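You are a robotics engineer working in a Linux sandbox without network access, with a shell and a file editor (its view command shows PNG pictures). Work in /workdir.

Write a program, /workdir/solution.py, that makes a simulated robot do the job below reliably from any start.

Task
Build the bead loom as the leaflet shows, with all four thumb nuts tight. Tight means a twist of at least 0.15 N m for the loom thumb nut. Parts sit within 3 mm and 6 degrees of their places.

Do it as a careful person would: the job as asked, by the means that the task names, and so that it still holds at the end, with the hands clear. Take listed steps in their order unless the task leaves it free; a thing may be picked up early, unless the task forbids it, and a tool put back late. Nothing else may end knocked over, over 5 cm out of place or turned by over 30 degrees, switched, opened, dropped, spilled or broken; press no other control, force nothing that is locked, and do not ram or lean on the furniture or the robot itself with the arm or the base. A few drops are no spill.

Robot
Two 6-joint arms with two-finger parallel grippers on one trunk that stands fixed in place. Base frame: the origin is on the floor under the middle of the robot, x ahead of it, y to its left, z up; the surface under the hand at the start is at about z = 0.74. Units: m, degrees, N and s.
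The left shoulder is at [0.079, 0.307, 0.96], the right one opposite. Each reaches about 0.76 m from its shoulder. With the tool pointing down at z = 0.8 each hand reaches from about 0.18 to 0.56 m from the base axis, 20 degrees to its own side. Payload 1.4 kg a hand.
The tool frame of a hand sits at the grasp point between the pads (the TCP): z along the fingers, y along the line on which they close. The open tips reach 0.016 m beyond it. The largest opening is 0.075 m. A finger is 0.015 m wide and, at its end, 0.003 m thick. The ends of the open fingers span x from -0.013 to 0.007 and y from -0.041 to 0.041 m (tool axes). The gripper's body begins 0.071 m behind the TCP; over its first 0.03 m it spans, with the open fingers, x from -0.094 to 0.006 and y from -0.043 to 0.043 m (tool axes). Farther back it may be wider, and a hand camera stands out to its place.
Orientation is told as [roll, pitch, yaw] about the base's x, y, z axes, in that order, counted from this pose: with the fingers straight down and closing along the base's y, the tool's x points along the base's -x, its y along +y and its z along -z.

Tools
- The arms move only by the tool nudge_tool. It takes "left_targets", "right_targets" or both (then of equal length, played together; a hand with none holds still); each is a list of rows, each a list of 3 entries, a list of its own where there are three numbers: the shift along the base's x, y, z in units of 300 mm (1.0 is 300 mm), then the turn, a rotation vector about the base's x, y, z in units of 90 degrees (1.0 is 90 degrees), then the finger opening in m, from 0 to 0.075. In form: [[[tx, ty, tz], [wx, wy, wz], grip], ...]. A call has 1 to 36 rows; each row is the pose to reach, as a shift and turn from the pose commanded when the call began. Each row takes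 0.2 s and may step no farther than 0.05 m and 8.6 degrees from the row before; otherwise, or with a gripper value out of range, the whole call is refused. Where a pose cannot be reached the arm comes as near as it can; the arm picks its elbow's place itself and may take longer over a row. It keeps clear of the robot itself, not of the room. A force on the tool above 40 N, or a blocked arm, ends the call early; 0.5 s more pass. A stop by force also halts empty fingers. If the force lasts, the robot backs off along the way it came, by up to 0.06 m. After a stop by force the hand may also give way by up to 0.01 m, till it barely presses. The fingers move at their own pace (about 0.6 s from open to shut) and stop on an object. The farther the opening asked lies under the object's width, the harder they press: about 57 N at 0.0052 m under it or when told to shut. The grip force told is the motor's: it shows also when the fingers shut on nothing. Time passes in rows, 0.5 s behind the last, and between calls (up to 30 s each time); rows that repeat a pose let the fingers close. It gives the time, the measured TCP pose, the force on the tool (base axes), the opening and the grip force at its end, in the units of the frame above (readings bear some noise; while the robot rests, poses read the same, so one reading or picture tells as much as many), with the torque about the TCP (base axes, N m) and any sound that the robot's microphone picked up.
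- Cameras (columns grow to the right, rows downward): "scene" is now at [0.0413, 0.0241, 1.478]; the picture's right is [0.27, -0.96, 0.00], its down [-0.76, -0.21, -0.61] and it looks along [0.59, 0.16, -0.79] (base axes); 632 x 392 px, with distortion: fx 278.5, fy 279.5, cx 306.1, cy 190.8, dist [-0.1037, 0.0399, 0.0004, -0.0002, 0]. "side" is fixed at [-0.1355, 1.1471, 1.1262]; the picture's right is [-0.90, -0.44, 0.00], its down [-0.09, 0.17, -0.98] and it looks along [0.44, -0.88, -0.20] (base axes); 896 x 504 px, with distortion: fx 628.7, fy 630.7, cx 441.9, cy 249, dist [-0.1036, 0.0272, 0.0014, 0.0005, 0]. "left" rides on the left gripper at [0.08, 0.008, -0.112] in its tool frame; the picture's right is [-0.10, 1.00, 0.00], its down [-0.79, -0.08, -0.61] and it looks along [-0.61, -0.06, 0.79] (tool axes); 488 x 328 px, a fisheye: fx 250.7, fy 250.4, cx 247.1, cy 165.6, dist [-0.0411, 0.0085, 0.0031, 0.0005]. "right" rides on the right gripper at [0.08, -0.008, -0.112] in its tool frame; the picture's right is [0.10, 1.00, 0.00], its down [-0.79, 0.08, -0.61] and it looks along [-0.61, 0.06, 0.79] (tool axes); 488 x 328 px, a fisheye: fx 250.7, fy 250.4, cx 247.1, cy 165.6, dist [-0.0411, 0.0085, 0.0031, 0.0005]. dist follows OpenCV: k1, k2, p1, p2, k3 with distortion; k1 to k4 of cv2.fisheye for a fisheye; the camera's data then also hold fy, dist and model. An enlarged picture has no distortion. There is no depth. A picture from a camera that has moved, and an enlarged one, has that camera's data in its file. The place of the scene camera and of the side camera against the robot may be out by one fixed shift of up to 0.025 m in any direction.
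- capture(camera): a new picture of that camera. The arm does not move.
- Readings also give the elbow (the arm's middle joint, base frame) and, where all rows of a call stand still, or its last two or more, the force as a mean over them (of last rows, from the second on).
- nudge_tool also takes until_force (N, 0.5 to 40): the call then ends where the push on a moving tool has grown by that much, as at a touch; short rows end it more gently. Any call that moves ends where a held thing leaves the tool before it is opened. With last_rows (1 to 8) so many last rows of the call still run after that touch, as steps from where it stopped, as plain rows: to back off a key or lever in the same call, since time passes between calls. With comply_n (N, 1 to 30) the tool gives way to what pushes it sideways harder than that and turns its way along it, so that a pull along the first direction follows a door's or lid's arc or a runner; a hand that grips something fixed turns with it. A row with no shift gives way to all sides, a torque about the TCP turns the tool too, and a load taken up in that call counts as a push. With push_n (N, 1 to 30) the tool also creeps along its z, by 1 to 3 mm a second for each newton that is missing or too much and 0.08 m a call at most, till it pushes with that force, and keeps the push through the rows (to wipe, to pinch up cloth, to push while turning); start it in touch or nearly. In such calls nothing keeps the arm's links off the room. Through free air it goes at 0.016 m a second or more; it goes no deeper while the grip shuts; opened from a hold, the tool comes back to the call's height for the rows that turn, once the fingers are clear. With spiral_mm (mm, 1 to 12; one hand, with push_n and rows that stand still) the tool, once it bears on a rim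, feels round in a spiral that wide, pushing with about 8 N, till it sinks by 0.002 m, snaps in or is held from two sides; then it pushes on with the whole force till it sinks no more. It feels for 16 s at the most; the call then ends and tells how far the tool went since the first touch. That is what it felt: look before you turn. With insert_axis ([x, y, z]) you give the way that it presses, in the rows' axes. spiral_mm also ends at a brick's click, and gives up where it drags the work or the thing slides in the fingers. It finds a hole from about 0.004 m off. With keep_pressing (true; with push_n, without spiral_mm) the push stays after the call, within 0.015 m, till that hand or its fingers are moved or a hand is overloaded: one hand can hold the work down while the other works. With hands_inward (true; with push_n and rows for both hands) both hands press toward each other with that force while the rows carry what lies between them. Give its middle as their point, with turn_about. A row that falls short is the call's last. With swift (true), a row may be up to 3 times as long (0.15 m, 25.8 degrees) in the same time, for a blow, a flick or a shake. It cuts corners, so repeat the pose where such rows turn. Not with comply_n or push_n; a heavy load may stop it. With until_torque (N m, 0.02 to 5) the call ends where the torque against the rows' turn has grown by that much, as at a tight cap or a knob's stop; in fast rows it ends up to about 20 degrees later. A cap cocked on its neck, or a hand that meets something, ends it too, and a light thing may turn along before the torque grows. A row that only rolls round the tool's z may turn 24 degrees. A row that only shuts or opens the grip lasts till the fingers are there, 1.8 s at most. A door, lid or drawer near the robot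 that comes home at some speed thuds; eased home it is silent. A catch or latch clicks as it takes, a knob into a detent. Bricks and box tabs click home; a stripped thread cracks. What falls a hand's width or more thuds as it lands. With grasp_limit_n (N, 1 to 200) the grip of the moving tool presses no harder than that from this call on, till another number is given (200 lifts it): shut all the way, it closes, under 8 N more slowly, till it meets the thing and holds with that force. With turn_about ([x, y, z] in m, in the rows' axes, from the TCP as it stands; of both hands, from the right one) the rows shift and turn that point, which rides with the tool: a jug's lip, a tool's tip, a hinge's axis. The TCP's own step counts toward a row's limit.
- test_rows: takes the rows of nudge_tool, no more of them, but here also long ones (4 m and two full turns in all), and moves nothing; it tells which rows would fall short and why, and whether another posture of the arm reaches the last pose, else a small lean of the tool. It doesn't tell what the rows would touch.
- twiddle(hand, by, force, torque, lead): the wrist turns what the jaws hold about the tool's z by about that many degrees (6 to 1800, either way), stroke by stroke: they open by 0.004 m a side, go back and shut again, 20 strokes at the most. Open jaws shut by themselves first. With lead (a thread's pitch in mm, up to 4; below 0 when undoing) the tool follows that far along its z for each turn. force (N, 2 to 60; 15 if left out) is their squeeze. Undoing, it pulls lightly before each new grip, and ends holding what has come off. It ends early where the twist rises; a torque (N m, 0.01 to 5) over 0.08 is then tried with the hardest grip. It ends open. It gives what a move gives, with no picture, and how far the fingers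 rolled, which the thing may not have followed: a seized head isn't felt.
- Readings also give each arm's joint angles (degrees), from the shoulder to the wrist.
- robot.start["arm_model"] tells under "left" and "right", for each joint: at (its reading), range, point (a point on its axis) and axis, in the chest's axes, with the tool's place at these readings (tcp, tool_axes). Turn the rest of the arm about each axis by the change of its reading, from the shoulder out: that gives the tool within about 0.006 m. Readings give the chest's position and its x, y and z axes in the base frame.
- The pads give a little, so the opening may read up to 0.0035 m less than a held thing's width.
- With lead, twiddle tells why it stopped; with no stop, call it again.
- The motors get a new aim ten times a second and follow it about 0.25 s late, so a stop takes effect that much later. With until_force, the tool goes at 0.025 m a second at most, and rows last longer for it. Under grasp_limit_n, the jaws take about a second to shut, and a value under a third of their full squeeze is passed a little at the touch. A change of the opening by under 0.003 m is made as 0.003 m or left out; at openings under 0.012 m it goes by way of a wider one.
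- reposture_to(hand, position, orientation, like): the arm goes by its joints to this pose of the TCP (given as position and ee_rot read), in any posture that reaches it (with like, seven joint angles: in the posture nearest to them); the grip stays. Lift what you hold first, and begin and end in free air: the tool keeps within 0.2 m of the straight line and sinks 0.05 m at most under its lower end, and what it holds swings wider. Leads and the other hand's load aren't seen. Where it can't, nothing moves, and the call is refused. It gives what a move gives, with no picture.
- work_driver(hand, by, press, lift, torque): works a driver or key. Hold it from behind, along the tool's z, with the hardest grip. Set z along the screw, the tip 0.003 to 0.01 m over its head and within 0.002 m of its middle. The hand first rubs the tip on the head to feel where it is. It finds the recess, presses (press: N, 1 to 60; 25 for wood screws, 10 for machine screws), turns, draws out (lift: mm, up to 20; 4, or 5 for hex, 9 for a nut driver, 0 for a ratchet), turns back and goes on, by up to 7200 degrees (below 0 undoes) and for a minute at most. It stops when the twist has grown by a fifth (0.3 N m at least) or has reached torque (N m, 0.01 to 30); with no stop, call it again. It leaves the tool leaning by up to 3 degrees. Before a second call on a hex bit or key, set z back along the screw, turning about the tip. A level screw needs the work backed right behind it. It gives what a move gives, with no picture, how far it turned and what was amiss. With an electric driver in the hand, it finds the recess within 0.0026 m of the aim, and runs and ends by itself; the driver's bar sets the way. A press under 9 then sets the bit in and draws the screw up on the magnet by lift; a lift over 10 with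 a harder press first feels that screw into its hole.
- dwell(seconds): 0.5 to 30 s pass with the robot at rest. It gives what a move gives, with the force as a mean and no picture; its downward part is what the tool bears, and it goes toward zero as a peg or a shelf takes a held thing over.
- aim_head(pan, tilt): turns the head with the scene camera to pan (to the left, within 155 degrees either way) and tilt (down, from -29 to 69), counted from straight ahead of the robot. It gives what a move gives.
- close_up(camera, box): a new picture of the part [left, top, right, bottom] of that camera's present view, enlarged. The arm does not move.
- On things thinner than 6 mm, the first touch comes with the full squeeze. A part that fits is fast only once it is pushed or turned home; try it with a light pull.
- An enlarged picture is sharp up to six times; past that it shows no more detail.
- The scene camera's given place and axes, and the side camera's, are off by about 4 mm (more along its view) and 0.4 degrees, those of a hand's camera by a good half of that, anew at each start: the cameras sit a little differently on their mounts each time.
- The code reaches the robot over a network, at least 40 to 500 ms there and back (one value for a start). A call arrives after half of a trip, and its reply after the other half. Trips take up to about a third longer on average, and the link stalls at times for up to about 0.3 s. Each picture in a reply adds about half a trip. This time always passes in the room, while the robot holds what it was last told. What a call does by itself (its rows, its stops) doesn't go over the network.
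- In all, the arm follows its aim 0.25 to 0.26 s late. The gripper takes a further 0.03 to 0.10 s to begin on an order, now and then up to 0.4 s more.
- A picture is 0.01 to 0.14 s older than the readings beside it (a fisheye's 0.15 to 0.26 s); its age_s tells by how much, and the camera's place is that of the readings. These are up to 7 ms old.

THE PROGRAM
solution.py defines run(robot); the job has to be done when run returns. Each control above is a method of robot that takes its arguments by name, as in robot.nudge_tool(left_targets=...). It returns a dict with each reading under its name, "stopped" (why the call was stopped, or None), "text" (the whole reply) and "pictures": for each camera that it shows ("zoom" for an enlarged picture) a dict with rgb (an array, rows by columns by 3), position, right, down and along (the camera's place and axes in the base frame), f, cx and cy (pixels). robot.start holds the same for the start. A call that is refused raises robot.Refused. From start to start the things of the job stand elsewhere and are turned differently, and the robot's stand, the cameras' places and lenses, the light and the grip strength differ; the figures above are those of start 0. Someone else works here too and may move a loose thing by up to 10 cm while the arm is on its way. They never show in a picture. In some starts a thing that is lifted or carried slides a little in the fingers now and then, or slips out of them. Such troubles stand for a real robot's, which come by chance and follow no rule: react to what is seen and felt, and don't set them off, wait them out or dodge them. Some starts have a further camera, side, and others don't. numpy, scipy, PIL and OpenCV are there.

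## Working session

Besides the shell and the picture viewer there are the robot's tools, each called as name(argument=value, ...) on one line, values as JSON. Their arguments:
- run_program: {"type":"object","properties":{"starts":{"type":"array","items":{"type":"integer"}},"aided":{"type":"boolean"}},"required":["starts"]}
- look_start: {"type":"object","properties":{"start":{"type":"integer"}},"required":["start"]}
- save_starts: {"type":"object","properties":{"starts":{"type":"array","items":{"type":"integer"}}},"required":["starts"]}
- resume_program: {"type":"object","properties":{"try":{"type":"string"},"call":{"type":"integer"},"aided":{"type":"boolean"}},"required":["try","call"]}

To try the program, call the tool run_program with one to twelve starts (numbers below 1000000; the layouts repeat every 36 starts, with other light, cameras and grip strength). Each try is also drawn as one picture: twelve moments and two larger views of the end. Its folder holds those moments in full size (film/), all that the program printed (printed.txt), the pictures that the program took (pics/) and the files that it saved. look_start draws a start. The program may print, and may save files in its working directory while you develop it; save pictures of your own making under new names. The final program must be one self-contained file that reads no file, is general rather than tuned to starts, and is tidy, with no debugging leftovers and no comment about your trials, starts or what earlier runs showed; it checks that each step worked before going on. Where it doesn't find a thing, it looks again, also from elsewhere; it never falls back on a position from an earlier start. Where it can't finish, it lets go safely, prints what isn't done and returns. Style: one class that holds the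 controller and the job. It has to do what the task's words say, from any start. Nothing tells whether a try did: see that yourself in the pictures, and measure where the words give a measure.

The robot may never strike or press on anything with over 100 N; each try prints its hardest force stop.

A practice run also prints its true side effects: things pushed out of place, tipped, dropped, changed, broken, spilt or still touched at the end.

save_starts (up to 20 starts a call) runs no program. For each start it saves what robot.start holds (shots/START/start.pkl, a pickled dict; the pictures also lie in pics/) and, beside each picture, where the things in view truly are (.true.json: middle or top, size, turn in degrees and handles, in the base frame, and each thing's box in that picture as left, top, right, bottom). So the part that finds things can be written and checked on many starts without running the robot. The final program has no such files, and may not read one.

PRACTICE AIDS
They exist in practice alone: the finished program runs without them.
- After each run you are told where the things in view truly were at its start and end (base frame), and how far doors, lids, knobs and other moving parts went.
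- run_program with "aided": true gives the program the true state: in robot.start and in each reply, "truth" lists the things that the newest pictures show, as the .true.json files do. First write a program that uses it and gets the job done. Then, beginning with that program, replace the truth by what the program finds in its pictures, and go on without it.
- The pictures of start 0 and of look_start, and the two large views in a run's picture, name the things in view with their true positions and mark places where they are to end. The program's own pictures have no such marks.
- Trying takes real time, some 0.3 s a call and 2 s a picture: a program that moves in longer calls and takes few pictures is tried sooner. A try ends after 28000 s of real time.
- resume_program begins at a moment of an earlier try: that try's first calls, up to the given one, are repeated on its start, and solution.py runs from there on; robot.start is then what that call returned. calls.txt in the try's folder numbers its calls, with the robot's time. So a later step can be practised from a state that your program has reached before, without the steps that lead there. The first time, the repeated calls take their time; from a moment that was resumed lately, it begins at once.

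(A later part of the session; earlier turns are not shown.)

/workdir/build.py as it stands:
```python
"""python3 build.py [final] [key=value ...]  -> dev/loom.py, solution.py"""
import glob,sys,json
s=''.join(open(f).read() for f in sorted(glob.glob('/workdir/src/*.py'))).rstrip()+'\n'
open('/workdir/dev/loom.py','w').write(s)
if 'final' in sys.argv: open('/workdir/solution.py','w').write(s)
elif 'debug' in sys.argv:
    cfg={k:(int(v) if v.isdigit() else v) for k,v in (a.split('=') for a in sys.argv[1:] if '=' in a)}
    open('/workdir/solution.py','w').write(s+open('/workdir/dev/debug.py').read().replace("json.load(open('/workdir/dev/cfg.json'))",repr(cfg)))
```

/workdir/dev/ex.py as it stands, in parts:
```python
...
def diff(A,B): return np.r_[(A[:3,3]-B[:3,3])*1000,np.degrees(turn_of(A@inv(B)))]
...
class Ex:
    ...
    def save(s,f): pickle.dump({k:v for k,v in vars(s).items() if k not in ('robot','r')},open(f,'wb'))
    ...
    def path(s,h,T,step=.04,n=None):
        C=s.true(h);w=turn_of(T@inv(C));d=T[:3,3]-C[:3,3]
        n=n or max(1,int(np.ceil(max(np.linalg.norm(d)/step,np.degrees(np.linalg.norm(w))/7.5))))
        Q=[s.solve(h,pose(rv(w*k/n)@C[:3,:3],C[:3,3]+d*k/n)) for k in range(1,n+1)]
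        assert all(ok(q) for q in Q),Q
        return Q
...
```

run_program(starts=[0])

```text
start 0: the program ran to its end; ended at 395 s after 226 calls; force stops 0; side effects: none; picture: runs/018_start0/film.png
truly, at the start (base frame, m): loom base middle [0.513, -0.018, 0.788], turned -90.0 degrees; side rail middle [0.463, 0.194, 0.772], turned 0.0 degrees; warp roller middle [0.528, 0.252, 0.764], turned -90.0 degrees; spring comb middle [0.301, 0.24, 0.76], turned -178.0 degrees; side rail middle [0.476, -0.229, 0.772], turned -175.0 degrees; warp roller middle [0.627, -0.315, 0.761], turned -50.0 degrees; spring comb middle [0.377, -0.288, 0.77], turned -90.0 degrees; bearing block middle [0.541, 0.413, 0.746], turned 92.0 degrees; bearing block middle [0.587, 0.343, 0.756], turned -162.0 degrees; bearing block middle [0.47, -0.364, 0.756], turned -90.0 degrees; bearing block middle [0.526, -0.364, 0.756], turned -90.0 degrees; thread spool middle [0.365, -0.146, 0.766], turned -11.0 degrees; seed bead dish middle [0.288, 0.098, 0.75], turned -58.0 degrees; loom thumb nut middle [0.345, 0.352, 0.757], turned -59.0 degrees; loom thumb nut middle [0.358, 0.262, 0.757], turned 79.0 degrees; loom thumb nut middle [0.353, -0.358, 0.757], turned 0.0 degrees
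truly, at the end (base frame, m): loom base middle [0.457, -0.006, 0.788], turned -90.0 degrees; side rail middle [0.445, -0.005, 0.788], turned -90.0 degrees; warp roller middle [0.487, 0.107, 0.789], turned -90.0 degrees; spring comb middle [0.301, 0.24, 0.76], turned -178.0 degrees; side rail middle [0.529, -0.005, 0.788], turned -90.0 degrees; warp roller middle [0.489, -0.117, 0.789], turned -90.0 degrees; spring comb middle [0.487, -0.057, 0.798], turned -90.0 degrees; bearing block middle [0.541, 0.413, 0.746], turned 92.0 degrees; bearing block middle [0.587, 0.343, 0.756], turned -162.0 degrees; bearing block middle [0.47, -0.364, 0.756], turned -90.0 degrees; bearing block middle [0.526, -0.364, 0.756], turned -90.0 degrees; thread spool middle [0.439, -0.462, 0.756], turned 33.0 degrees; seed bead dish middle [0.288, 0.098, 0.75], turned -58.0 degrees; loom thumb nut middle [0.345, 0.352, 0.757], turned -59.0 degrees; loom thumb nut middle [0.358, 0.262, 0.757], turned 79.0 degrees; loom thumb nut middle [0.353, -0.358, 0.757], turned 0.0 degrees
Setback: the roller is not where it was
calls 226 t 391.8
```

```bash
cd /workdir; cut -c1-190 runs/018_start0/log.txt
```

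```text
[12]   mount s0.61 n226 [ 3.   0.8 -0.1  0.2  0.  -0.1]
[14]   world s0.53 n308 [17.8 -4.2 -0.3 -3.6  2.1  2.9]
[16]   world s0.56 n241 [-1.6  2.4 -0.6  0.2 -0.3 -0.1]
[18]   world s0.54 n292 [-0.3 -0.7 -1.4 -0.1  0.5 -0.1]
[20]   world s0.53 n279 [ 0.4 -1.8  1.1 -0.  -0.4  0.2]
[22]   world s0.55 n273 [ 1.7 -1.9  3.2 -0.4  0.7 -0.2]
[23] error left [ -0.5   0.2  -0.1  -0.1   3.3  -3.4 -21.3  -2.2   0.1]
[25]   mount s0.57 n232 [ 3.4  0.9 -3.7 -0.1  0.   0.1]
[27]   world s0.56 n318 [19.3 -0.6  1.4  0.1 -1.2  0.4]
[29]   world s0.58 n264 [ 0.3 -1.7  0.3  0.1  0.3 -0. ]
[31]   world s0.59 n286 [-0.5 -0.9 -0.5 -0.3  0.4 -0.1]
[33]   world s0.53 n294 [ 0.3  2.3  0.8  0.3 -0.5  0.1]
[35]   world s0.56 n282 [ 0.3 -0.   1.3  0.3  0.1 -0. ]
[36] error right [ -0.2  -0.    0.    1.1   0.3  -0.3 -14.8   3.8  -1.1]
[36] SURVEY t 81 16 base [494.7 -14.2 749.4] [ -0.1  -0.1 -90. ] gone [] new []
[36] BASE [494.7 -14.2 749.4]
[36] CARRY spool [ 347.2 -142.5  750. ] -> [ 420. -460.  740.] right cost 0.0 tilt 0 grasp [-1.5  0.  20.5] q [ 21.  33. 112.  33.  -1. -65.] [-21.  52.  81.  46.  -0.  22.]
[38]   world s0.56 n259 [-1.3  1.4 -0.7 -0.1  0.3  0.1]
[38]   near s0.62 n102 [-0.3  0.1  0.2  0.   0.1  0. ]
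[39]   settle 1 [ 0.2  0.1  0.6 -0.  -0.2 -0.3]
[40]   feel -0.6 [-1.9 -0.1 -0.5 -0.3  0.5  0.2] [-0.4, 0.5, 0.0]
[41]   settle 1 [-0.6 -0.5 -0.9 -0.1  0.3  0. ]
[42]   shut [0.0288]
[45]   held s0.50 n135 [-0.3  0.1 -0.2  0.2  0.1 -0. ]
[45]   world s0.58 n173 [-0.3  0.4 -1.2 -1.  -0.   0. ]
[47]   feel 2.4 [ 0.9  0.6  2.4 -0.2 -0.1 -0.1] [-0.8, -0.1, 0.9]
[57] SURVEY t 112 16 base [494.8 -14.2 749.4] [ -0.1  -0.1 -90. ] gone [] new []
[57] BASE [494.8 -14.2 749.4]
[59]   world s0.58 n288 [-1.2 -0.2 -0.6 -0.  -0.2  0.1]
[61]   feel 0.2 [-0.2  0.6  0.2  0.3 -0.  -0.2] [-0.7, 0.2, 1.1]
[63]   world s0.64 n346 [ 0.3 -0.4  0.1  0.3 -0.1  0.2]
[65]   feel 1.0 [ 1.  -0.6  1.   0.  -0.1  0. ] [0.3, 0.5, 1.6]
[66]   shut [0.0045, 0.0045]
[79] SURVEY t 157 16 base [438.4  -2.1 749.8] [ -0.2  -0.1 -89.9] gone [] new []
[79] CARRY rail [ 458.  -225.8  750.1] -> 0 right cost 0.8 tilt 35 grasp [-5.   0.  28.5] q [ 11.  29. 124.  -9.  -5.  -5.] [27. 62. 55. 45. 31. 59.]
[81]   world s0.56 n313 [ 1.   1.3 -0.7 -0.2 -0.1 -0. ]
[81]   near s0.58 n187 [-0.   0.2 -0.1  0.2  0.1  0. ]
[83]   settle 2 [ 0.3  0.1  0.3  0.  -0.1  0.3]
[84]   feel -2.0 [-1.9 -0.6 -2.   0.   0.1  0.1] [-2.1, -0.3, 0.5]
[85]   settle 1 [ 1.2 -0.7  0.8  0.  -0.1 -0.1]
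[86]   shut [0.0173]
[89]   held s0.50 n151 [ 0.  -0.1 -0.6  0.1  0.1  0. ]
[89]   world s0.62 n154 [-0.2  0.8  0.5  1.1 -0.2  0.1]
[91]   held s0.51 n150 [ 0.  -0.   0.   0.1  0.  -0. ]
[91]   world s0.62 n156 [-0.5  0.9 -0.1  0.2 -0.   0.1]
[96]   settle 5 [-0.3  0.3 -0.7  0.   0.1  0.1]
[97]   feel 5.4 [-0.6  0.3  5.4 -0.1 -0.3  0. ] [-1.3, -0.9, 1.4]
[98]   held s0.35 n150 [-0.  -0.1 -0.   0.   0.   0.1]
[98]   world s0.55 n148 [-0.7 -0.2  1.2 -0.9  0.1 -0.1]
[108] SURVEY t 204 16 base [438.9  -1.9 749.8] [  0.3  -0.1 -89.8] gone [] new []
[108] CARRY rail [444.4 198.1 750.2] -> 1 left cost 0.1 tilt 10 grasp [-2.6  0.  30.1] q [-13.  43.  92.  36.  -1.  17.] [-38.  57.  60.  56. -11. -47.]
[110]   world s0.55 n264 [-0.7  0.3 -1.4  0.3  0.3 -0.1]
[110]   near s0.57 n214 [ 0.   0.  -0.3 -0.  -0.2 -0. ]
[111]   settle 1 [ 0.5  0.8  0.4 -0.3 -0.2 -0.1]
[112]   feel -0.2 [-0.1 -0.5 -0.2  0.   0.3  0.1] [0.7, -0.9, 0.9]
[112]   settle 0 [-0.1 -0.5 -0.2  0.   0.3  0.1]
[113]   shut [0.0173]
[116]   held s0.49 n130 [ 0.1  0.   0.5  0.1 -0.3  0. ]
[116]   world s0.51 n271 [-0.3 -2.1  1.6 -0.6  0.1 -0.2]
[118]   held s0.49 n129 [ 0.   0.  -0.   0.   0.1 -0.1]
[118]   world s0.50 n264 [-0.  -0.   0.2 -0.  -0.  -0. ]
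[123]   settle 5 [ 0.7  0.3 -0.3 -0.1  0.3  0.1]
[124]   feel 2.0 [-0.9 -1.2  2.  -0.1 -0.1 -0. ] [0.8, -1.0, 2.8]
[125]   held s0.43 n130 [ 0.2 -0.  -0.3 -0.  -0.1  0.1]
[125]   world s0.52 n203 [-0.6  0.1 -0.1  0.2 -0.1  0.1]
[135] SURVEY t 249 16 base [439.   -1.8 749.8] [  0.3  -0.1 -89.8] gone [] new []
[135] CARRY roller [509.2 255.9 764.7] -> 0 left cost 0.0 tilt 5 grasp [-2.1  0.   6.3] q [-4. 61. 60. 54. -3.  8.] [-22.  57.  62.  56.  -1.  26.]
[137]   world s0.34 n304 [-1.4  2.5 -2.2  0.8  0.3 -0. ]
[137]   near s0.05 n254 [ 1.2 -1.   0.2  0.  -0.3  1.1]
[137] SETBACK RuntimeError('the roller is not where it was')
[145] SURVEY t 266 16 base [439.   -1.8 749.8] [  0.3  -0.1 -89.8] gone [('roller', None)] new ['roller[478.9 182.4 764.7]m0.94']
[145] CARRY roller [478.9 182.4 764.7] -> 0 left cost 0.2 tilt 5 grasp [-2.1  0.   6.3] q [-14.  56.  70.  49.  -2.  15.] [-22.  57.  62.  56.  -1.  26.]
[147]   world s0.53 n280 [-0.2  0.  -2.3  0.5  0.3 -0. ]
[147]   near s0.52 n256 [ 0.1  0.2  0.1  0.1 -0.   0. ]
[152]   settle 5 [-0.3 -0.7 -1.5  0.1  0.1 -0. ]
[153]   feel 1.8 [ 1.1  0.8  1.9 -0.1 -0.2 -0. ] [0.0, -1.2, 1.0]
[154]   settle 1 [ 0.7 -0.9  1.2 -0.1 -0.2 -0.1]
[155]   shut [0.0246]
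[158]   held s0.45 n254 [ 0.2 -0.  -0.3  0.   0.2 -0. ]
[158]   world s0.48 n229 [ 0.6  0.4 -1.4 -0.2  0.4 -0. ]
[160]   held s0.47 n253 [-0.  -0.  -0.  -0.  -0.1 -0. ]
[160]   world s0.50 n227 [-0.6 -1.6 -0.3 -0.5  0.1 -0.4]
[163]   settle 3 [-0.1  0.5  0.3 -0.2  0.2 -0.1]
[164]   feel 4.4 [-0.1 -0.3  4.4  0.  -0.2  0. ] [0.4, -0.1, 3.5]
[165]   held s0.40 n254 [ 0.1 -0.  -0.1 -0.   0.2  0. ]
[165]   world s0.50 n232 [-0.3 -0.4 -0.   0.2 -0.2  0. ]
[175] SURVEY t 314 16 base [438.9  -1.8 749.8] [  0.3  -0.3 -90. ] gone [] new []
[175] CARRY roller [ 609.9 -312.1  760.9] -> 1 right cost 1.1 tilt 29 grasp [ 6.1  0.  -6.1] q [-6. 69. 46. 45. 23. 42.] [ 22.  31. 116.  -7.  -1. -25.]
[177]   world s0.51 n273 [-0.1  1.8 -0.7 -0.5 -0.2  0. ]
[177]   near s0.48 n224 [-0.5 -0.6  0.7 -0.2  0.4 -0.1]
[178]   settle 1 [-0.7 -0.6  0.7 -0.1 -0.1 -0.1]
[179]   feel 0.4 [-0.1 -1.2  0.3 -0.1 -0.1 -0.1] [0.5, -0.1, 0.1]
[179]   settle 0 [-0.1 -1.2  0.3 -0.1 -0.1 -0.1]
[180]   shut [0.0246]
[183]   held s0.44 n195 [-0.2 -0.2 -0.2  0.  -0.2 -0. ]
[183]   world s0.54 n248 [ 1.  -0.6  0.2  0.1 -0.  -0.3]
[185]   held s0.45 n195 [ 0.2 -0.  -0.3  0.   0.1  0. ]
[185]   world s0.52 n225 [-0.4  1.2  0.1  0.1  0.   0.3]
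[189]   settle 4 [-0.4  0.2 -0.1 -0.1  0.1  0. ]
[190]   feel 3.1 [ 1.3 -0.5  3.2  0.1 -0.2 -0.1] [-0.2, 0.4, 3.9]
[191]   held s0.38 n194 [ 0.1  0.  -0.1  0.   0.1  0. ]
[191]   world s0.51 n210 [ 0.6 -1.1  0.1  0.1  0.2 -0.2]
[201] SURVEY t 354 16 base [439.2  -1.8 749.9] [  0.5  -0.3 -89.8] gone [] new []
[201] CARRY comb [ 359.1 -285.1  750.1] -> 1 right cost 0.1 tilt 10 grasp [-2.8  0.  31.1] q [  3.  25. 123.  21.  -2.  -2.] [ 30.  56.  59.  54.  -6. -28.]
[203]   world s0.54 n275 [-0.3 -0.9 -0.9 -0.5  0.3  0.1]
[203]   near s0.55 n159 [-0.1  0.4  0.3  0.6  0.1  0.1]
[205]   settle 2 [-0.4 -0.2 -0.2 -0.2  0.   0. ]
[206]   feel -0.4 [-0.7  1.1 -0.4 -0.1 -0.1  0.1] [0.0, -1.4, 0.6]
[206]   settle 0 [-0.7  1.1 -0.4 -0.1 -0.1  0.1]
[207]   shut [0.0112]
[210]   held s0.44 n137 [-0.4 -0.1 -0.7  0.2 -0.4  0.4]
[210]   world s0.50 n284 [-0.3 -0.   0.3  0.3  0.1  0.1]
[212]   held s0.45 n138 [ 0.1 -0.1 -0.1  0.1  0.  -0.1]
[212]   world s0.49 n274 [ 0.2 -0.6 -0.4  0.   0.1  0. ]
[214]   settle 2 [-0.4  0.4 -0.2 -0.1 -0.1 -0.2]
[215]   feel 2.5 [-0.7  0.6  2.5 -0.1  0.2  0.1] [-0.7, -0.4, 2.5]
[216]   held s0.48 n138 [ 0.1 -0.  -0.2 -0.1  0.1 -0.1]
[216]   world s0.48 n259 [-0.3  0.6 -0.1 -0.1 -0.1  0. ]
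[226] SURVEY t 392 16 base [439.2  -1.8 749.9] [  0.5  -0.3 -89.8] gone [] new []
```

```bash
cd /workdir; python3 build.py debug troubles=5
```

```text
(no output)
```

run_program(starts=[0,2,3,5])

```text
start 0: the program ran to its end; ended at 1998 s after 942 calls; force stops 0; side effects: none; picture: runs/019_start0/film.png
truly, at the start (base frame, m): loom base middle [0.513, -0.018, 0.788], turned -90.0 degrees; side rail middle [0.463, 0.194, 0.772], turned 0.0 degrees; warp roller middle [0.528, 0.252, 0.764], turned -90.0 degrees; spring comb middle [0.301, 0.24, 0.76], turned -178.0 degrees; side rail middle [0.476, -0.229, 0.772], turned -175.0 degrees; warp roller middle [0.627, -0.315, 0.761], turned -50.0 degrees; spring comb middle [0.377, -0.288, 0.77], turned -90.0 degrees; bearing block middle [0.541, 0.413, 0.746], turned 92.0 degrees; bearing block middle [0.587, 0.343, 0.756], turned -162.0 degrees; bearing block middle [0.47, -0.364, 0.756], turned -90.0 degrees; bearing block middle [0.526, -0.364, 0.756], turned -90.0 degrees; thread spool middle [0.365, -0.146, 0.766], turned -11.0 degrees; seed bead dish middle [0.288, 0.098, 0.75], turned -58.0 degrees; loom thumb nut middle [0.345, 0.352, 0.757], turned -59.0 degrees; loom thumb nut middle [0.358, 0.262, 0.757], turned 79.0 degrees; loom thumb nut middle [0.353, -0.358, 0.757], turned 0.0 degrees
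truly, at the end (base frame, m): loom base middle [0.455, 0.01, 0.788], turned -88.0 degrees; side rail middle [0.443, 0.01, 0.788], turned -88.0 degrees; warp roller middle [0.481, 0.123, 0.789], turned -88.0 degrees; spring comb middle [0.483, 0.063, 0.798], turned -88.0 degrees; side rail middle [0.527, 0.013, 0.788], turned -88.0 degrees; warp roller middle [0.49, -0.101, 0.789], turned 92.0 degrees; spring comb middle [0.487, -0.041, 0.798], turned -88.0 degrees; bearing block middle [0.523, 0.125, 0.808], turned -88.0 degrees; bearing block middle [0.439, 0.121, 0.808], turned 92.0 degrees; bearing block middle [0.532, -0.1, 0.808], turned 92.0 degrees; bearing block middle [0.447, -0.103, 0.808], turned -88.0 degrees; thread spool middle [0.438, -0.462, 0.756], turned 19.0 degrees; seed bead dish middle [0.288, 0.098, 0.75], turned -58.0 degrees; loom thumb nut middle [0.523, 0.106, 0.821], turned -175.0 degrees; loom thumb nut middle [0.353, 0.254, 0.757], turned 75.0 degrees; loom thumb nut middle [0.531, -0.082, 0.821], turned 131.0 degrees
Setback: the roller is not where it was
Setback: the nut does not go into its place
Setback: the nut does not go into its place
Setback: the nut does not go into its place
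Setback: the nut does not go into its place
calls 942 t 1994.7

start 2: the program ran to its end; ended at 1511 s after 861 calls; force stops 0; side effects: none; picture: runs/019_start2/film.png
truly, at the start (base frame, m): loom base middle [0.513, -0.018, 0.788], turned -90.0 degrees; side rail middle [0.468, 0.183, 0.772], turned 0.0 degrees; warp roller middle [0.623, 0.306, 0.762], turned -85.0 degrees; spring comb middle [0.286, 0.329, 0.746], turned 11.0 degrees; side rail middle [0.518, -0.234, 0.772], turned -173.0 degrees; warp roller middle [0.62, -0.359, 0.762], turned -72.0 degrees; spring comb middle [0.377, -0.288, 0.77], turned -90.0 degrees; bearing block middle [0.491, 0.293, 0.756], turned 5.0 degrees; bearing block middle [0.644, 0.389, 0.746], turned -15.0 degrees; bearing block middle [0.466, -0.353, 0.756], turned 85.0 degrees; bearing block middle [0.526, -0.364, 0.756], turned -90.0 degrees; thread spool middle [0.358, -0.173, 0.766], turned -90.0 degrees; seed bead dish middle [0.396, 0.339, 0.76], turned -33.0 degrees; loom thumb nut middle [0.291, 0.151, 0.747], turned 25.0 degrees; loom thumb nut middle [0.369, 0.398, 0.747], turned 27.0 degrees; loom thumb nut middle [0.353, -0.358, 0.757], turned 0.0 degrees
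truly, at the end (base frame, m): loom base middle [0.435, -0.017, 0.788], turned -90.0 degrees; side rail middle [0.423, -0.017, 0.788], turned -90.0 degrees; warp roller middle [0.466, 0.095, 0.789], turned -90.0 degrees; spring comb middle [0.464, 0.035, 0.798], turned -90.0 degrees; side rail middle [0.507, -0.017, 0.788], turned -90.0 degrees; warp roller middle [0.467, -0.129, 0.789], turned -90.0 degrees; spring comb middle [0.466, -0.069, 0.798], turned -90.0 degrees; bearing block middle [0.507, 0.095, 0.808], turned -91.0 degrees; bearing block middle [0.423, 0.095, 0.808], turned -90.0 degrees; bearing block middle [0.507, -0.129, 0.808], turned 90.0 degrees; bearing block middle [0.423, -0.129, 0.808], turned -90.0 degrees; thread spool middle [0.374, 0.022, 0.782], turned -31.0 degrees; seed bead dish middle [0.374, -0.053, 0.776], turned 57.0 degrees; loom thumb nut middle [0.423, 0.077, 0.821], turned 4.0 degrees; loom thumb nut middle [0.507, 0.077, 0.821], turned 6.0 degrees; loom thumb nut middle [0.507, -0.111, 0.821], turned 100.0 degrees
The loom is built and its four nuts are tight.
calls 861 t 1509.8

start 3: the program ran to its end; ended at 1016 s after 782 calls; force stops 0; side effects: none; picture: runs/019_start3/film.png
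truly, at the start (base frame, m): loom base middle [0.58, 0.021, 0.788], turned 100.0 degrees; side rail middle [0.513, 0.244, 0.772], turned 0.0 degrees; warp roller middle [0.66, 0.42, 0.763], turned -20.0 degrees; spring comb middle [0.441, 0.33, 0.77], turned -38.0 degrees; side rail middle [0.513, -0.18, 0.772], turned 0.0 degrees; warp roller middle [0.672, -0.226, 0.762], turned 89.0 degrees; spring comb middle [0.427, -0.238, 0.77], turned -90.0 degrees; bearing block middle [0.662, 0.293, 0.756], turned 53.0 degrees; bearing block middle [0.524, 0.351, 0.756], turned 18.0 degrees; bearing block middle [0.52, -0.314, 0.756], turned -90.0 degrees; bearing block middle [0.62, -0.315, 0.756], turned -128.0 degrees; thread spool middle [0.408, -0.123, 0.766], turned -90.0 degrees; seed bead dish middle [0.369, 0.19, 0.76], turned 31.0 degrees; loom thumb nut middle [0.409, 0.435, 0.75], turned -4.0 degrees; loom thumb nut middle [0.341, 0.42, 0.747], turned -93.0 degrees; loom thumb nut middle [0.403, -0.308, 0.757], turned 0.0 degrees
truly, at the end (base frame, m): loom base middle [0.466, -0.202, 0.795], turned 82.0 degrees; side rail middle [0.395, -0.193, 0.795], turned -98.0 degrees; warp roller middle [0.453, -0.088, 0.79], turned -98.0 degrees; spring comb middle [0.443, -0.146, 0.802], turned -98.0 degrees; side rail middle [0.478, -0.204, 0.795], turned 82.0 degrees; warp roller middle [0.422, -0.309, 0.801], turned 82.0 degrees; spring comb middle [0.43, -0.249, 0.807], turned -98.0 degrees; bearing block middle [0.411, -0.081, 0.809], turned 81.0 degrees; bearing block middle [0.493, -0.092, 0.809], turned -99.0 degrees; bearing block middle [0.463, -0.314, 0.82], turned -98.0 degrees; bearing block middle [0.379, -0.302, 0.82], turned -98.0 degrees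; thread spool middle [0.461, -0.408, 0.756], turned -165.0 degrees; seed bead dish middle [0.369, 0.19, 0.76], turned 31.0 degrees; loom thumb nut middle [0.409, 0.435, 0.75], turned -4.0 degrees; loom thumb nut middle [0.341, 0.42, 0.747], turned -93.0 degrees; loom thumb nut middle [0.403, -0.308, 0.757], turned 0.0 degrees
Setback: the roller left the fingers
Setback: the nut does not go into its place
Setback: the base does not show
Setback: the base does not show
Setback: the base does not show
Setback: the base does not show
Setback: the base does not show
Setback: the base does not show
Setback: the base does not show
Setback: the base does not show
Setback: the base does not show
Setback: the base does not show
Setback: the base does not show
Setback: the base does not show
Setback: the base does not show
Setback: the base does not show
Setback: the base does not show
Setback: the base does not show
Setback: the base does not show
Setback: the base does not show
Setback: the base does not show
Setback: the base does not show
Setback: the base does not show
Setback: the base does not show
Setback: the base does not show
Setback: the base does not show
Setback: the base does not show
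Setback: the base does not show
Setback: the base does not show
Setback: the base does not show
Setback: the base does not show
Setback: the base does not show
Setback: the base does not show
Setback: the base does not show
Setback: the base does not show
Setback: the base does not show
Setback: the base does not show
Setback: the base does not show
Setback: the base does not show
Setback: the base does not show
Setback: the base does not show
Setback: the base does not show
Setback: the base does not show
Setback: the base does not show
Setback: the base does not show
Setback: the base does not show
Setback: the base does not show
Setback: the base does not show
Setback: the base does not show
Setback: the base does not show
Setback: the base does not show
Setback: the base does not show
Setback: the base does not show
Setback: the base does not show
Setback: the base does not show
Setback: the base does not show
Setback: the base does not show
Setback: the base does not show
Not done: nuts, dish, spool.
calls 782 t 775.5

start 5: the program ran to its end; ended at 711 s after 404 calls; force stops 0; side effects: none; picture: runs/019_start5/film.png
truly, at the start (base frame, m): loom base middle [0.661, 0.074, 0.787], turned 92.0 degrees; side rail middle [0.563, 0.294, 0.772], turned 0.0 degrees; warp roller middle [0.717, 0.424, 0.763], turned -90.0 degrees; spring comb middle [0.477, 0.352, 0.77], turned -90.0 degrees; side rail middle [0.563, -0.13, 0.772], turned 0.0 degrees; warp roller middle [0.689, -0.176, 0.763], turned -83.0 degrees; spring comb middle [0.477, -0.188, 0.77], turned -90.0 degrees; bearing block middle [0.652, 0.506, 0.746], turned -173.0 degrees; bearing block middle [0.572, 0.514, 0.746], turned -31.0 degrees; bearing block middle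 [0.566, -0.255, 0.756], turned -145.0 degrees; bearing block middle [0.701, -0.248, 0.756], turned 72.0 degrees; thread spool middle [0.461, -0.026, 0.766], turned 122.0 degrees; seed bead dish middle [0.461, 0.202, 0.76], turned -90.0 degrees; loom thumb nut middle [0.481, 0.504, 0.747], turned 58.0 degrees; loom thumb nut middle [0.381, 0.306, 0.747], turned -94.0 degrees; loom thumb nut middle [0.453, -0.258, 0.757], turned 0.0 degrees
truly, at the end (base frame, m): loom base middle [0.465, 0.062, 0.788], turned 88.0 degrees; side rail middle [0.477, 0.061, 0.789], turned -92.0 degrees; warp roller middle [0.437, 0.175, 0.789], turned 88.0 degrees; spring comb middle [0.437, 0.115, 0.798], turned -91.0 degrees; side rail middle [0.393, 0.064, 0.787], turned 89.0 degrees; warp roller middle [0.432, -0.049, 0.788], turned -92.0 degrees; spring comb middle [0.434, 0.011, 0.797], turned -91.0 degrees; bearing block middle [0.474, -0.05, 0.807], turned 89.0 degrees; bearing block middle [0.48, 0.173, 0.809], turned -92.0 degrees; bearing block middle [0.559, -0.258, 0.756], turned -144.0 degrees; bearing block middle [0.694, -0.249, 0.756], turned 72.0 degrees; thread spool middle [0.455, -0.358, 0.756], turned 32.0 degrees; seed bead dish middle [0.454, 0.416, 0.76], turned 29.0 degrees; loom thumb nut middle [0.481, 0.504, 0.747], turned 58.0 degrees; loom thumb nut middle [0.381, 0.306, 0.747], turned -94.0 degrees; loom thumb nut middle [0.446, -0.262, 0.757], turned 1.0 degrees
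Setback: the roller left the fingers
Setback: the block is not where it was
Setback: there is no way to take the block
Setback: there is no way to take the block
Setback: there is no way to take the block
calls 404 t 685.0
```

```bash
cd /workdir; awk '/CARRY nut/{f=1} f' runs/019_start0/log.txt | grep -v "stroke\|shut" | cut -c1-200 | head -90
```

```text
[356] CARRY nut [ 394.9 -354.7  750. ] -> 1 right cost 0.1 tilt 15 grasp [-4.2  0.  19.3] q [ -9.  30. 118.  17.  -6. -20.] [23. 55. 56. 56.  8. 36.]
[358]   world s0.57 n238 [-0.2 -1.  -0.4 -0.4  0.3  0.3]
[358]   near s0.57 n55 [-0.3 -0.1  0.2  0.   0.  -0. ]
[362]   settle 4 [ 0.   0.   1.1 -0.1 -0.   0.2]
[363]   feel -0.6 [-0.3 -0.3 -0.6  0.2 -0.1 -0.1] [-0.8, -0.8, 0.0]
[363]   settle 0 [-0.3 -0.3 -0.6  0.2 -0.1 -0.1]
[367]   held s0.46 n63 [-0.3 -0.1 -1.4  0.  -0.6  0. ]
[367]   world s0.47 n206 [0.3 0.9 0.1 0.1 0.1 0.2]
[369]   held s0.48 n62 [ 0.6 -0.1 -0.8  0.  -0.2  0. ]
[369]   world s0.46 n199 [-0.3  0.3  0.1 -0.1  0.2  0. ]
[374]   settle 5 [-0.1 -0.6 -1.4  0.1 -0.1  0.3]
[375]   stop {'until_force': 8} stopped in row 4 (right hand): the force on the tool changed
[376]   stop {'until_force': 8} stopped in row 3 (right hand): the force on the tool changed
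[376]   feel 14.3 [ 0.2 -0.5 14.3  0.2 -0.4  0. ] [2.5, 1.3, -0.2]
[377]   spiral ["right joints allow a turn about the tool's z of: [160.0, -80.0]", 'the right tool went since the first touch: [0.0001, 0.0002, -0.0001]']
[378]   stop {'until_force': 8} stopped in row 3 (right hand): the force on the tool changed
[378]   feel 10.0 [ 0.1  0.3 10.   0.1 -0.2  0.2] [-0.5, -0.3, 1.0]
[379]   held s0.49 n62 [ 0.5 -0.  -0.8  0.   0.1 -0. ]
[379]   world s0.44 n196 [ 0.4 -0.5  0.   0.1 -0.1 -0.2]
[382]   held s0.48 n63 [ 0.4 -0.1 -0.6 -0.   0.1  0. ]
[382]   world s0.47 n189 [ 0.3 -1.  -0.2 -0.  -0.  -0.1]
[387]   settle 5 [-0.6 -0.4 -1.8 -0.   0.1  0.1]
[388]   feel 11.2 [ 0.3 -0.2 11.2  0.3 -0.4  0. ] [1.6, 0.8, 4.7]
[389]   spiral ["right joints allow a turn about the tool's z of: [160.0, -80.0]", 'the right tool went since the first touch: [0.0004, 0.0004, 0.0]']
[390]   stop {'until_force': 8} stopped in row 3 (right hand): the force on the tool changed
[390]   feel 11.4 [-0.3  1.2 11.4  0.1 -0.3  0.1] [-0.7, 0.2, 0.4]
[391]   held s0.49 n62 [ 0.3 -0.  -0.5  0.   0.2  0. ]
[391]   world s0.44 n193 [ 0.   0.7  0.4 -0.1 -0.1  0. ]
[394]   held s0.49 n63 [ 0.3 -0.  -0.4 -0.   0.2  0. ]
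[394]   world s0.44 n196 [ 0.1  0.1  0.1  0.1 -0.1  0. ]
[399]   settle 5 [-1.2  0.8 -1.3 -0.   0.2 -0.1]
[400]   feel 11.0 [ 0.7 -0.1 11.1  0.3 -0.4 -0. ] [1.8, 0.5, 4.9]
[401]   spiral ["right joints allow a turn about the tool's z of: [160.0, -80.0]", 'the right tool went since the first touch: [0.0004, 0.0003, 0.0]']
[402]   stop {'until_force': 8} stopped in row 4 (right hand): the force on the tool changed
[402]   feel 11.7 [-0.3  1.  11.7  0.2 -0.3 -0.1] [-0.7, 0.1, 0.7]
[403]   held s0.49 n62 [ 0.  -0.  -0.2  0.   0.4  0. ]
[403]   world s0.45 n198 [ 0.  -0.4 -0.2 -0.1  0.3  0. ]
[406]   held s0.49 n63 [ 0.2  0.  -0.3 -0.   0.2  0. ]
[406]   world s0.45 n186 [ 0.2 -0.5 -0.3  0.1 -0.1 -0.1]
[411]   settle 5 [-1.8  0.6 -1.6 -0.3  0.2  0.1]
[412]   feel 11.7 [-1.2 -1.2 11.7 -0.   0.3 -0.2] [0.7, -0.2, 5.5]
[413]   spiral ["right joints allow a turn about the tool's z of: [160.0, -80.0]", 'the right tool went since the first touch: [0.0002, 0.0002, -0.0001]']
[414]   feel 10.0 [-0.1  0.1 10.   0.1 -0.2  0.3] [-1.3, 0.0, 13.2]
[415]   held s0.48 n64 [ 0.1 -0.  -0.1 -0.   0.4  0. ]
[415]   world s0.45 n192 [ 0.3 -0.4 -2.1 -0.   0.1 -0. ]
[416] SETBACK RuntimeError('the nut does not go into its place')
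[419]   feel -1.6 [-2.1 -0.1 -2.7  0.4  0.2 -0. ] [0.0, -0.5, 1.5]
[428] SURVEY t 803 16 base [440.3  -0.9 750.3] [  0.5  -0.2 -90.2] gone [] new []
[428] CARRY nut [ 334.9 -354.8  750. ] -> 1 right cost 0.1 tilt 15 grasp [-4.2  0.  19.3] q [-10.  23. 129.  24. -15. -79.] [23. 55. 55. 56.  8. 36.]
[430]   world s0.59 n176 [-1.1 -0.7 -0.2 -0.9  0.8 -0.1]
[430]   near s0.58 n55 [ 0.2  0.2  0.2  0.  -0.   0. ]
[431]   settle 1 [-1.  -0.2 -0.2  0.3  0.   0. ]
[432]   feel -0.2 [-0.2  0.5 -0.2 -0.1 -0.1 -0.2] [0.4, 0.0, 0.5]
[432]   settle 0 [-0.2  0.5 -0.2 -0.1 -0.1 -0.2]
[436]   held s0.47 n63 [ 1.4 -0.1 -0.7  0.  -0.3  0. ]
[436]   world s0.47 n201 [0.8 0.9 0.1 0.1 0.2 0.2]
[438]   held s0.49 n64 [ 0.5 -0.1 -0.8  0.   0.   0. ]
[438]   world s0.46 n194 [-0.9  0.8 -0.3 -0.   0.1  0.1]
[441]   settle 3 [ 0.5  0.3  0.2  0.1  0.2 -0.2]
[442]   stop {'until_force': 8} stopped in row 4 (right hand): the force on the tool changed
[443]   stop {'until_force': 8} stopped in row 3 (right hand): the force on the tool changed
[443]   feel 11.7 [-2.4 -1.  11.8  0.2 -0.1 -0.1] [-3.0, -1.3, 0.1]
[444]   spiral ["right joints allow a turn about the tool's z of: [160.0, -80.0]", 'the right tool went since the first touch: [0.0003, 0.0002, -0.0001]']
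[445]   feel 8.4 [-0.2  0.5  8.4  0.  -0.1 -0.1] [0.1, -0.6, 11.6]
[446]   held s0.50 n63 [ 0.4 -0.1 -0.7  0.   0.1  0. ]
[446]   world s0.45 n192 [ 0.6 -2.2 -1.7 -0.  -0.1 -0.3]
[449]   held s0.49 n65 [ 0.5 -0.1 -0.7 -0.  -0.3  0. ]
[449]   world s0.45 n192 [ 0.2 -0.7  1.   0.   0.1 -0.1]
[454]   settle 5 [-1.2 -0.6 -2.5  0.   0.3 -0.1]
[455]   stop {'until_force': 8} stopped in row 4 (right hand): the force on the tool changed
[455]   feel 12.4 [-1.7  0.1 12.3  0.1  0.3 -0. ] [-0.2, -0.1, 0.0]
[456]   stop {'push_n': 5, 'spiral_mm': 3, 'insert_axis': [0.00857992323047481, -0.0037920632735323483, -0.9999560016188158]} stopped in row 2 (right hand): it sank and bears again, or i
[456]   spiral ["right joints allow a turn about the tool's z of: [160.0, -80.0]", 'the right tool went since the first touch: [0.0002, -0.0022, -0.0075]', 'stopped in row 2 (right hand): it sank and 
[457]   feel 4.1 [ 0.1 -0.1  4.1  0.1 -0.  -0. ] [1.8, -0.4, 3.6]
[458]   held s0.51 n66 [ 0.  -0.1 -0.2  0.   0.   0. ]
[458]   world s0.46 n188 [-0.1  1.5  0.6 -0.   0.   0.3]
[467] SURVEY t 898 16 base [440.4  -0.9 750.4] [  0.4  -0.2 -90.2] gone [] new []
[467] TIGHTEN 1
[470]   world s0.46 n223 [ 0.5 -1.8  0.4  0.   0.2 -0.1]
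[472]   world s0.48 n221 [ 0.1  1.  -0.6  0.1 -0.4 -0. ]
[474]   world s0.47 n200 [-0.   0.2 -0.8  0.1  0.8  0.2]
[475]   feel 0.4 [-1.1 -0.1  0.4 -0.2  0.2 -0.1] [-2.0, -0.1, -1.1]
[525]   stop {'until_torque': 0.15, 'swift': True} stopped in row 6 (right hand): the torque grew by the amount
[529]   stop {'until_torque': 0.22} stopped in row 3 (right hand): the torque grew by the amount
[538] SURVEY t 1066 16 base [440.7  -1.3 750.4] [  0.4  -0.3 -90.1] gone [] new []
[538] CARRY nut [326.1 355.6 750. ] -> 0 left cost 0.1 tilt 15 grasp [-4.2  0.  19.3] q [ 11.  21. 131.  21.  10.  67.] [-23.  56.  54.  54.  -1.  12.]
[540]   world s0.58 n218 [-0.9  3.2 -0.6  0.4 -0.1 -0.3]
[540]   near s0.53 n54 [ 0.1 -0.6  0.1  0.2 -0.  -0. ]
[541]   settle 1 [-0.9 -0.3 -0.  -0.   0.   0.2]
[542]   feel -0.1 [-0.7  0.4 -0.1  0.1  0.4 -0.2] [-0.3, 0.0, 1.3]
```

```bash
cd /workdir; for n in 0 2 3 5; do ls -l --time-style=+%T runs/019_start$n/*.jpg | awk '{print $6}' | sort | sed -n '1p;$p' | tr '\n' ' '; echo; done; python3 - <<'E'
import os,glob,re,numpy as np
for r in ('018_start0','019_start2'):
    L=[l.split() for l in open(f'runs/{r}/calls.txt')]
    t=np.array([0]+[float(l[1]) for l in L]);d=np.diff(t)
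    for name in sorted(set(l[3] for l in L)):
        m=np.array([l[3]==name for l in L]);print(r,name,m.sum(),round(d[m].sum()))
fs=sorted(glob.glob('runs/019_start2/[sv]*.jpg'),key=os.path.getmtime)
t0=os.path.getmtime(fs[0])
print([(os.path.basename(f)[:5],round(os.path.getmtime(f)-t0)) for f in fs if '/s' in f[-10:]])
E
grep "SURVEY" runs/019_start2/log.txt | awk '{print $1,$4}' | tr '\n' ' '
```

```text
02:45:07 04:02:27 
02:45:06 03:33:33 
02:45:07 03:01:57 
02:45:08 02:56:07 
018_start0 aim_head 1 2
018_start0 capture 1 0
018_start0 close_up 91 43
018_start0 nudge_tool 133 350
019_start2 aim_head 1 1
019_start2 capture 1 0
019_start2 close_up 250 50
019_start2 nudge_tool 609 1459
[('s0036', 41), ('s0056', 69), ('s0079', 101), ('s0110', 139), ('s0138', 179), ('s0164', 216), ('s0195', 260), ('s0224', 299), ('s0243', 329), ('s0263', 366), ('s0301', 447), ('s0327', 492), ('s0353', 533), ('s0379', 575), ('s0424', 739), ('s0452', 791), ('s0519', 1227), ('s0546', 1307), ('s0621', 1891), ('s0646', 1941), ('s0713', 2303), ('s0737', 2351), ('s0808', 2766), ('s0832', 2830), ('s0861', 2907)]
[36] 78 [56] 106 [79] 149 [110] 192 [138] 233 [164] 271 [195] 313 [224] 350 [243] 380 [263] 413 [301] 474 [327] 512 [353] 550 [379] 586 [424] 662 [452] 699 [519] 858 [546] 898 [621] 1064 [646] 1095 [713] 1245 [737] 1276 [808] 1431 [832] 1467 [861] 1510 
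```

```bash
cd /workdir; grep -n "spiral" runs/012_start0/solution.py | cut -c1-220; awk '/CARRY nut/{f=1} f' runs/019_start3/log.txt | grep -v "stroke\|shut" | cut -c1-230 | sed 's/"right joints[^"]*", //;s/"left joints[^"]*", //' | head -50
```

```text
[386] CARRY nut [ 440.  -300.4  750. ] -> 2 right cost 0.0 tilt 0 grasp [-1.5  0.  20. ] q [ -2.  48.  85.  44.  -0. -13.] [32. 51. 65. 62. -0. 88.]
[388]   world s0.50 n231 [-0.8 -0.4  0.2  0.1  0.7 -0.3]
[388]   near s0.51 n53 [-0.1  0.2  0.2 -0.1 -0.4 -0. ]
[389]   settle 1 [-0.8 -0.4 -0.3  0.1 -0.3 -0. ]
[390]   feel 1.1 [-2.   0.5  1.   0.1  0.1  0.1] [-0.5, 0.7, 0.2]
[395]   settle 5 [ 1.   1.3  0.9  0.2  0.1 -0. ]
[399]   held s0.41 n66 [ 0.3 -0.  -1.4 -0.   0.2  0. ]
[399]   world s0.53 n192 [-0.6 -0.   0.4 -0.1 -0.   0.2]
[401]   held s0.43 n66 [ 0.5 -0.1 -1.   0.  -0.   0. ]
[401]   world s0.52 n185 [ 0.5 -1.3 -0.  -0.1 -0.1 -0.2]
[402]   settle 1 [-0.2 -0.2 -0.3  0.1 -0.1  0. ]
[403]   feel 5.2 [ 0.9 -1.1  5.2 -0.  -0.6  0. ] [1.7, 1.7, 2.3]
[404]   held s0.40 n67 [ 0.7  0.  -0.5 -0.   0.2  0. ]
[404]   world s0.52 n184 [ 0.5  0.1 -0.4 -0.   0.2 -0.1]
[407]   held s0.44 n69 [ 0.3 -0.1 -1.1  0.  -0.4 -0. ]
[407]   world s0.53 n192 [-1.1  0.7  0.3  0.1  0.1  0.1]
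[411]   settle 4 [-0.5 -0.3 -0.1  0.1 -0.2 -0. ]
[412]   feel 6.8 [ 1.2 -0.6  6.8 -0.1 -0.7 -0.2] [2.1, 0.4, 2.2]
[413]   spiral ['the right tool went since the first touch: [0.0, 0.0001, -0.0016]']
[414]   feel 3.8 [ 0.1  0.2  3.8  0.   0.1 -0. ] [-3.6, 0.2, 7.7]
[415]   held s0.40 n68 [ 0.   0.1 -0.9 -0.   0.1  0. ]
[415]   world s0.52 n181 [ 0.5 -0.4 -2.1  0.  -0.1 -0.2]
[418]   held s0.42 n69 [ 0.2  0.  -0.5  0.   0.2  0. ]
[418]   world s0.50 n187 [-0.3 -0.1  1.7  0.2  0.1  0. ]
[423]   settle 5 [-1.3 -0.5 -5.5 -0.1  0.5 -0.1]
[424]   feel 7.6 [-0.4  0.5  7.6  0.2 -0.1 -0.1] [4.8, 2.2, 1.0]
[425]   spiral ['the right tool went since the first touch: [-0.0001, 0.0002, -0.0016]']
[426]   stop {'until_force': 8} stopped in row 2 (right hand): the force on the tool changed
[426]   feel 5.7 [-0.  -0.9  5.7 -0.2 -0.   0.4] [-2.2, -1.5, -1.6]
[427]   held s0.42 n68 [-0.1  0.  -1.  -0.   0.3  0. ]
[427]   world s0.52 n189 [-1.1  0.2  0.  -0.3 -0.1 -0.2]
[430]   held s0.41 n70 [ 0.3  0.  -0.7 -0.   0.6  0. ]
[430]   world s0.52 n186 [-1.   0.8  1.6 -0.   0.1  0.1]
[435]   settle 5 [-2.5 -0.4  0.1 -0.1  0.5 -0.1]
[436]   feel 6.9 [-1.7 -2.   6.7 -0.   0.3 -0.2] [0.2, 0.1, -2.2]
[437]   spiral ['the right tool went since the first touch: [0.0001, 0.0001, -0.0013]']
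[438]   feel 2.8 [-0.3 -0.1  2.8  0.2 -0.1 -0.2] [-2.2, 0.9, 9.5]
[439]   held s0.39 n67 [ 0.2 -0.  -0.8 -0.   0.1  0. ]
[439]   world s0.52 n194 [-1.9 -2.1 -3.   0.  -0.2 -1.1]
[440] SETBACK RuntimeError('the nut does not go into its place')
[443]   stop {'until_force': 6} stopped in row 4 (right hand): the force on the tool changed
[443]   feel 72.2 [ 9.7  5.9 71.4 -0.9 -0.4 -0.1] [-0.5, 0.7, 2.1]
```

```bash
cd /workdir; cat > tmp/crop.py <<'E'
import sys;from PIL import Image
# crop.py out scale x0,y0,x1,y1 cols files...
out,k,box,cols=sys.argv[1],float(sys.argv[2]),sys.argv[3],int(sys.argv[4])
ims=[Image.open(f).convert('RGB') for f in sys.argv[5:]]
if box!='-': ims=[i.crop(tuple(map(int,box.split(',')))) for i in ims]
ims=[i.resize((int(i.width*k),int(i.height*k)),Image.LANCZOS) for i in ims]
w,h=max(i.width for i in ims),max(i.height for i in ims)
M=Image.new('RGB',(w*cols,h*((len(ims)+cols-1)//cols)))
for j,i in enumerate(ims): M.paste(i,(j%cols*w,j//cols*h))
M.save(out)
E
R=runs/019_start0; python3 tmp/crop.py tmp/a.png 2.6 170,200,330,380 3 $R/v0358.jpg $R/v0369.jpg $R/v0379.jpg; grep -n "spiral" runs/01[1-5]_start0/solution.py | cut -c1-260; ls $R/pics | sed -n '1,6p'; ls $R/pics | wc -l
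```

```text
runs/013_start0/solution.py:9:    s.still(h,0.,2,push_n=5,spiral_mm=3);rep('spiral')
000_left.json
000_left.png
000_right.json
000_right.png
000_scene.json
000_scene.png
542
```

View /workdir/tmp/a.png

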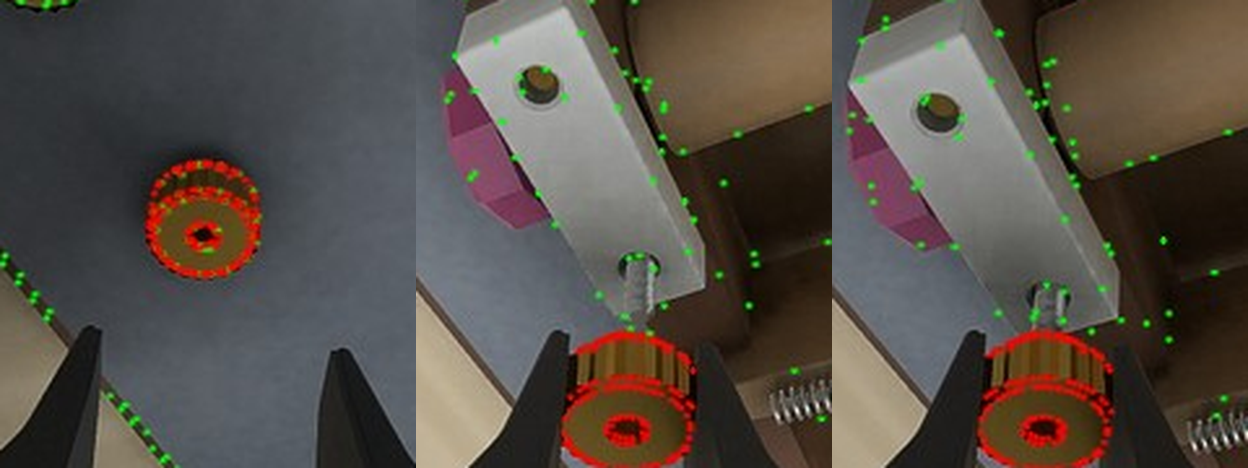

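```bash
cd /workdir; ls runs/019_start0/pics | sed -n '7,14p'; cat runs/019_start0/pics/$(ls runs/019_start0/pics | grep json | sed -n 40p); echo; grep -n "close_up" runs/019_start0/calls.txt | wc -l; ls runs/019_start0/pics/*zoom*.png | wc -l; ls runs/01[2-7]_start0/*.png | head -20; sed -n 1,14p runs/013_start0/solution.py | cut -c1-240
```

```text
000_side.json
000_side.png
005_scene.json
005_scene.png
006_zoom.json
006_zoom.png
007_zoom.json
007_zoom.png
{"position": [0.0395, 0.0046, 1.4725], "right": [0.0534, -0.9986, 0.0], "down": [-0.8283, -0.0443, -0.5585], "along": [0.5577, 0.0298, -0.8295], "f": 1101.7, "cx": -155.4, "cy": -2.2, "age_s": 0.072}
266
266
runs/012_start0/film.png
runs/012_start0/v018.png
runs/012_start0/v019.png
runs/012_start0/v020.png
runs/012_start0/v021.png
runs/012_start0/v022.png
runs/012_start0/v023.png
runs/012_start0/v024.png
runs/012_start0/v025.png
runs/012_start0/v026.png
runs/012_start0/v027.png
runs/012_start0/v028.png
runs/013_start0/film.png
runs/013_start0/v029.png
runs/013_start0/v030.png
runs/013_start0/v031.png
runs/013_start0/v032.png
runs/013_start0/v033.png
runs/013_start0/v034.png
runs/014_start0/film.png
import sys
sys.path.insert(0,'/workdir/dev')
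from ex import *
def run(robot):
    s=Ex(robot);s.load('/workdir/runs/012_start0/state.pkl');h='left';goal=s.goal
    def rep(tag):
        s.state(h,goal,tag);print('   q',s.q(h));s.show(s.look(h,box=[190,90,300,200]))
        print('   ',s.thing('loom thumb nut',goal[:3,3]),s.thing('loom base')['centre'])
    s.still(h,0.,2,push_n=5,spiral_mm=3);rep('spiral')
    s.call('twiddle',hand=h,by=180,lead=.8,force=15);rep('tw180')
    s.call('twiddle',hand=h,by=720,lead=.8,force=15,torque=.2);rep('tw720')
    s.save('state.pkl');print('calls',s.n)
    for k in range(3):
        s.call('twiddle',hand=h,by=1800,lead=.8,force=15,torque=.2);rep('tw1800')
```

```bash
cd /workdir; python3 tmp/crop.py tmp/a.png 1.0 - 3 runs/012_start0/v026.png runs/013_start0/v029.png runs/013_start0/v034.png; cut -c1-300 runs/013_start0/printed.txt | head -5; grep -n "spiral" runs/019_start[25]/log.txt | sed 's/"right joints[^"]*", //;s/"left joints[^"]*", //' | cut -c1-330
```

```text
spiral part [-3.16 -0.2   8.94 -0.09  0.17  0.13] F [0.9, 0.4, 6.1] [0.1, 0.13, 0.02] 0.0192 ['t: 188.2', 'the left tool went since the first touch: [0.0, 0.0, -0.0003]']
   q [-25.01  45.26  74.44  59.97  -3.91  -1.19]
    {'name': 'loom thumb nut', 'centre': [0.43, 0.12, 0.826], 'size': [0.021, 0.02, 0.014], 'yaw': 78.0, 'tilt': 0, 'foot_top_z': [0.819, 0.833]} [0.444, 0.026, 0.788]
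tw180 part [  1.39  -4.55   3.21   0.55   0.11 -64.81] F [0.0, -0.9, -0.3] [0.02, 0.04, 0.01] 0.0746 ['t: 238.2', 'fingers rolled: 180.0', 'strokes: 3']
   q [-30.73  41.34  82.79  55.84  -3.09 -60.4 ]
runs/019_start2/log.txt:152:[281]   stop {'push_n': 5, 'spiral_mm': 3, 'insert_axis': [0.003334433749161224, -0.006062958273133458, -0.9999760607577312]} stopped in row 2 (left hand): it sank and bears again, or is
runs/019_start2/log.txt:153:[281]   spiral ['the left tool went since the first touch: [-0.0044, 0.0017, -0.0083]', 'stopped in row 2 (left hand): it sank and bears again, or is held from two sides; the commanded pose is now the measured one']
runs/019_start2/log.txt:228:[401]   spiral ['the left tool went since the first touch: [0.0005, -0.0002, -0.0015]']
runs/019_start5/log.txt:63:[122]   stop {'push_n': 5, 'spiral_mm': 3, 'insert_axis': [0.004245680725997193, 0.004457971279246607, -0.999981050164075]} stopped in row 2 (left hand): it sank and bears again, or is
runs/019_start5/log.txt:64:[122]   spiral ['the left tool went since the first touch: [0.0009, 0.0011, -0.0585]', 'stopped in row 2 (left hand): it sank and bears again, or is held from two sides; the commanded pose is now the measured one']
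```

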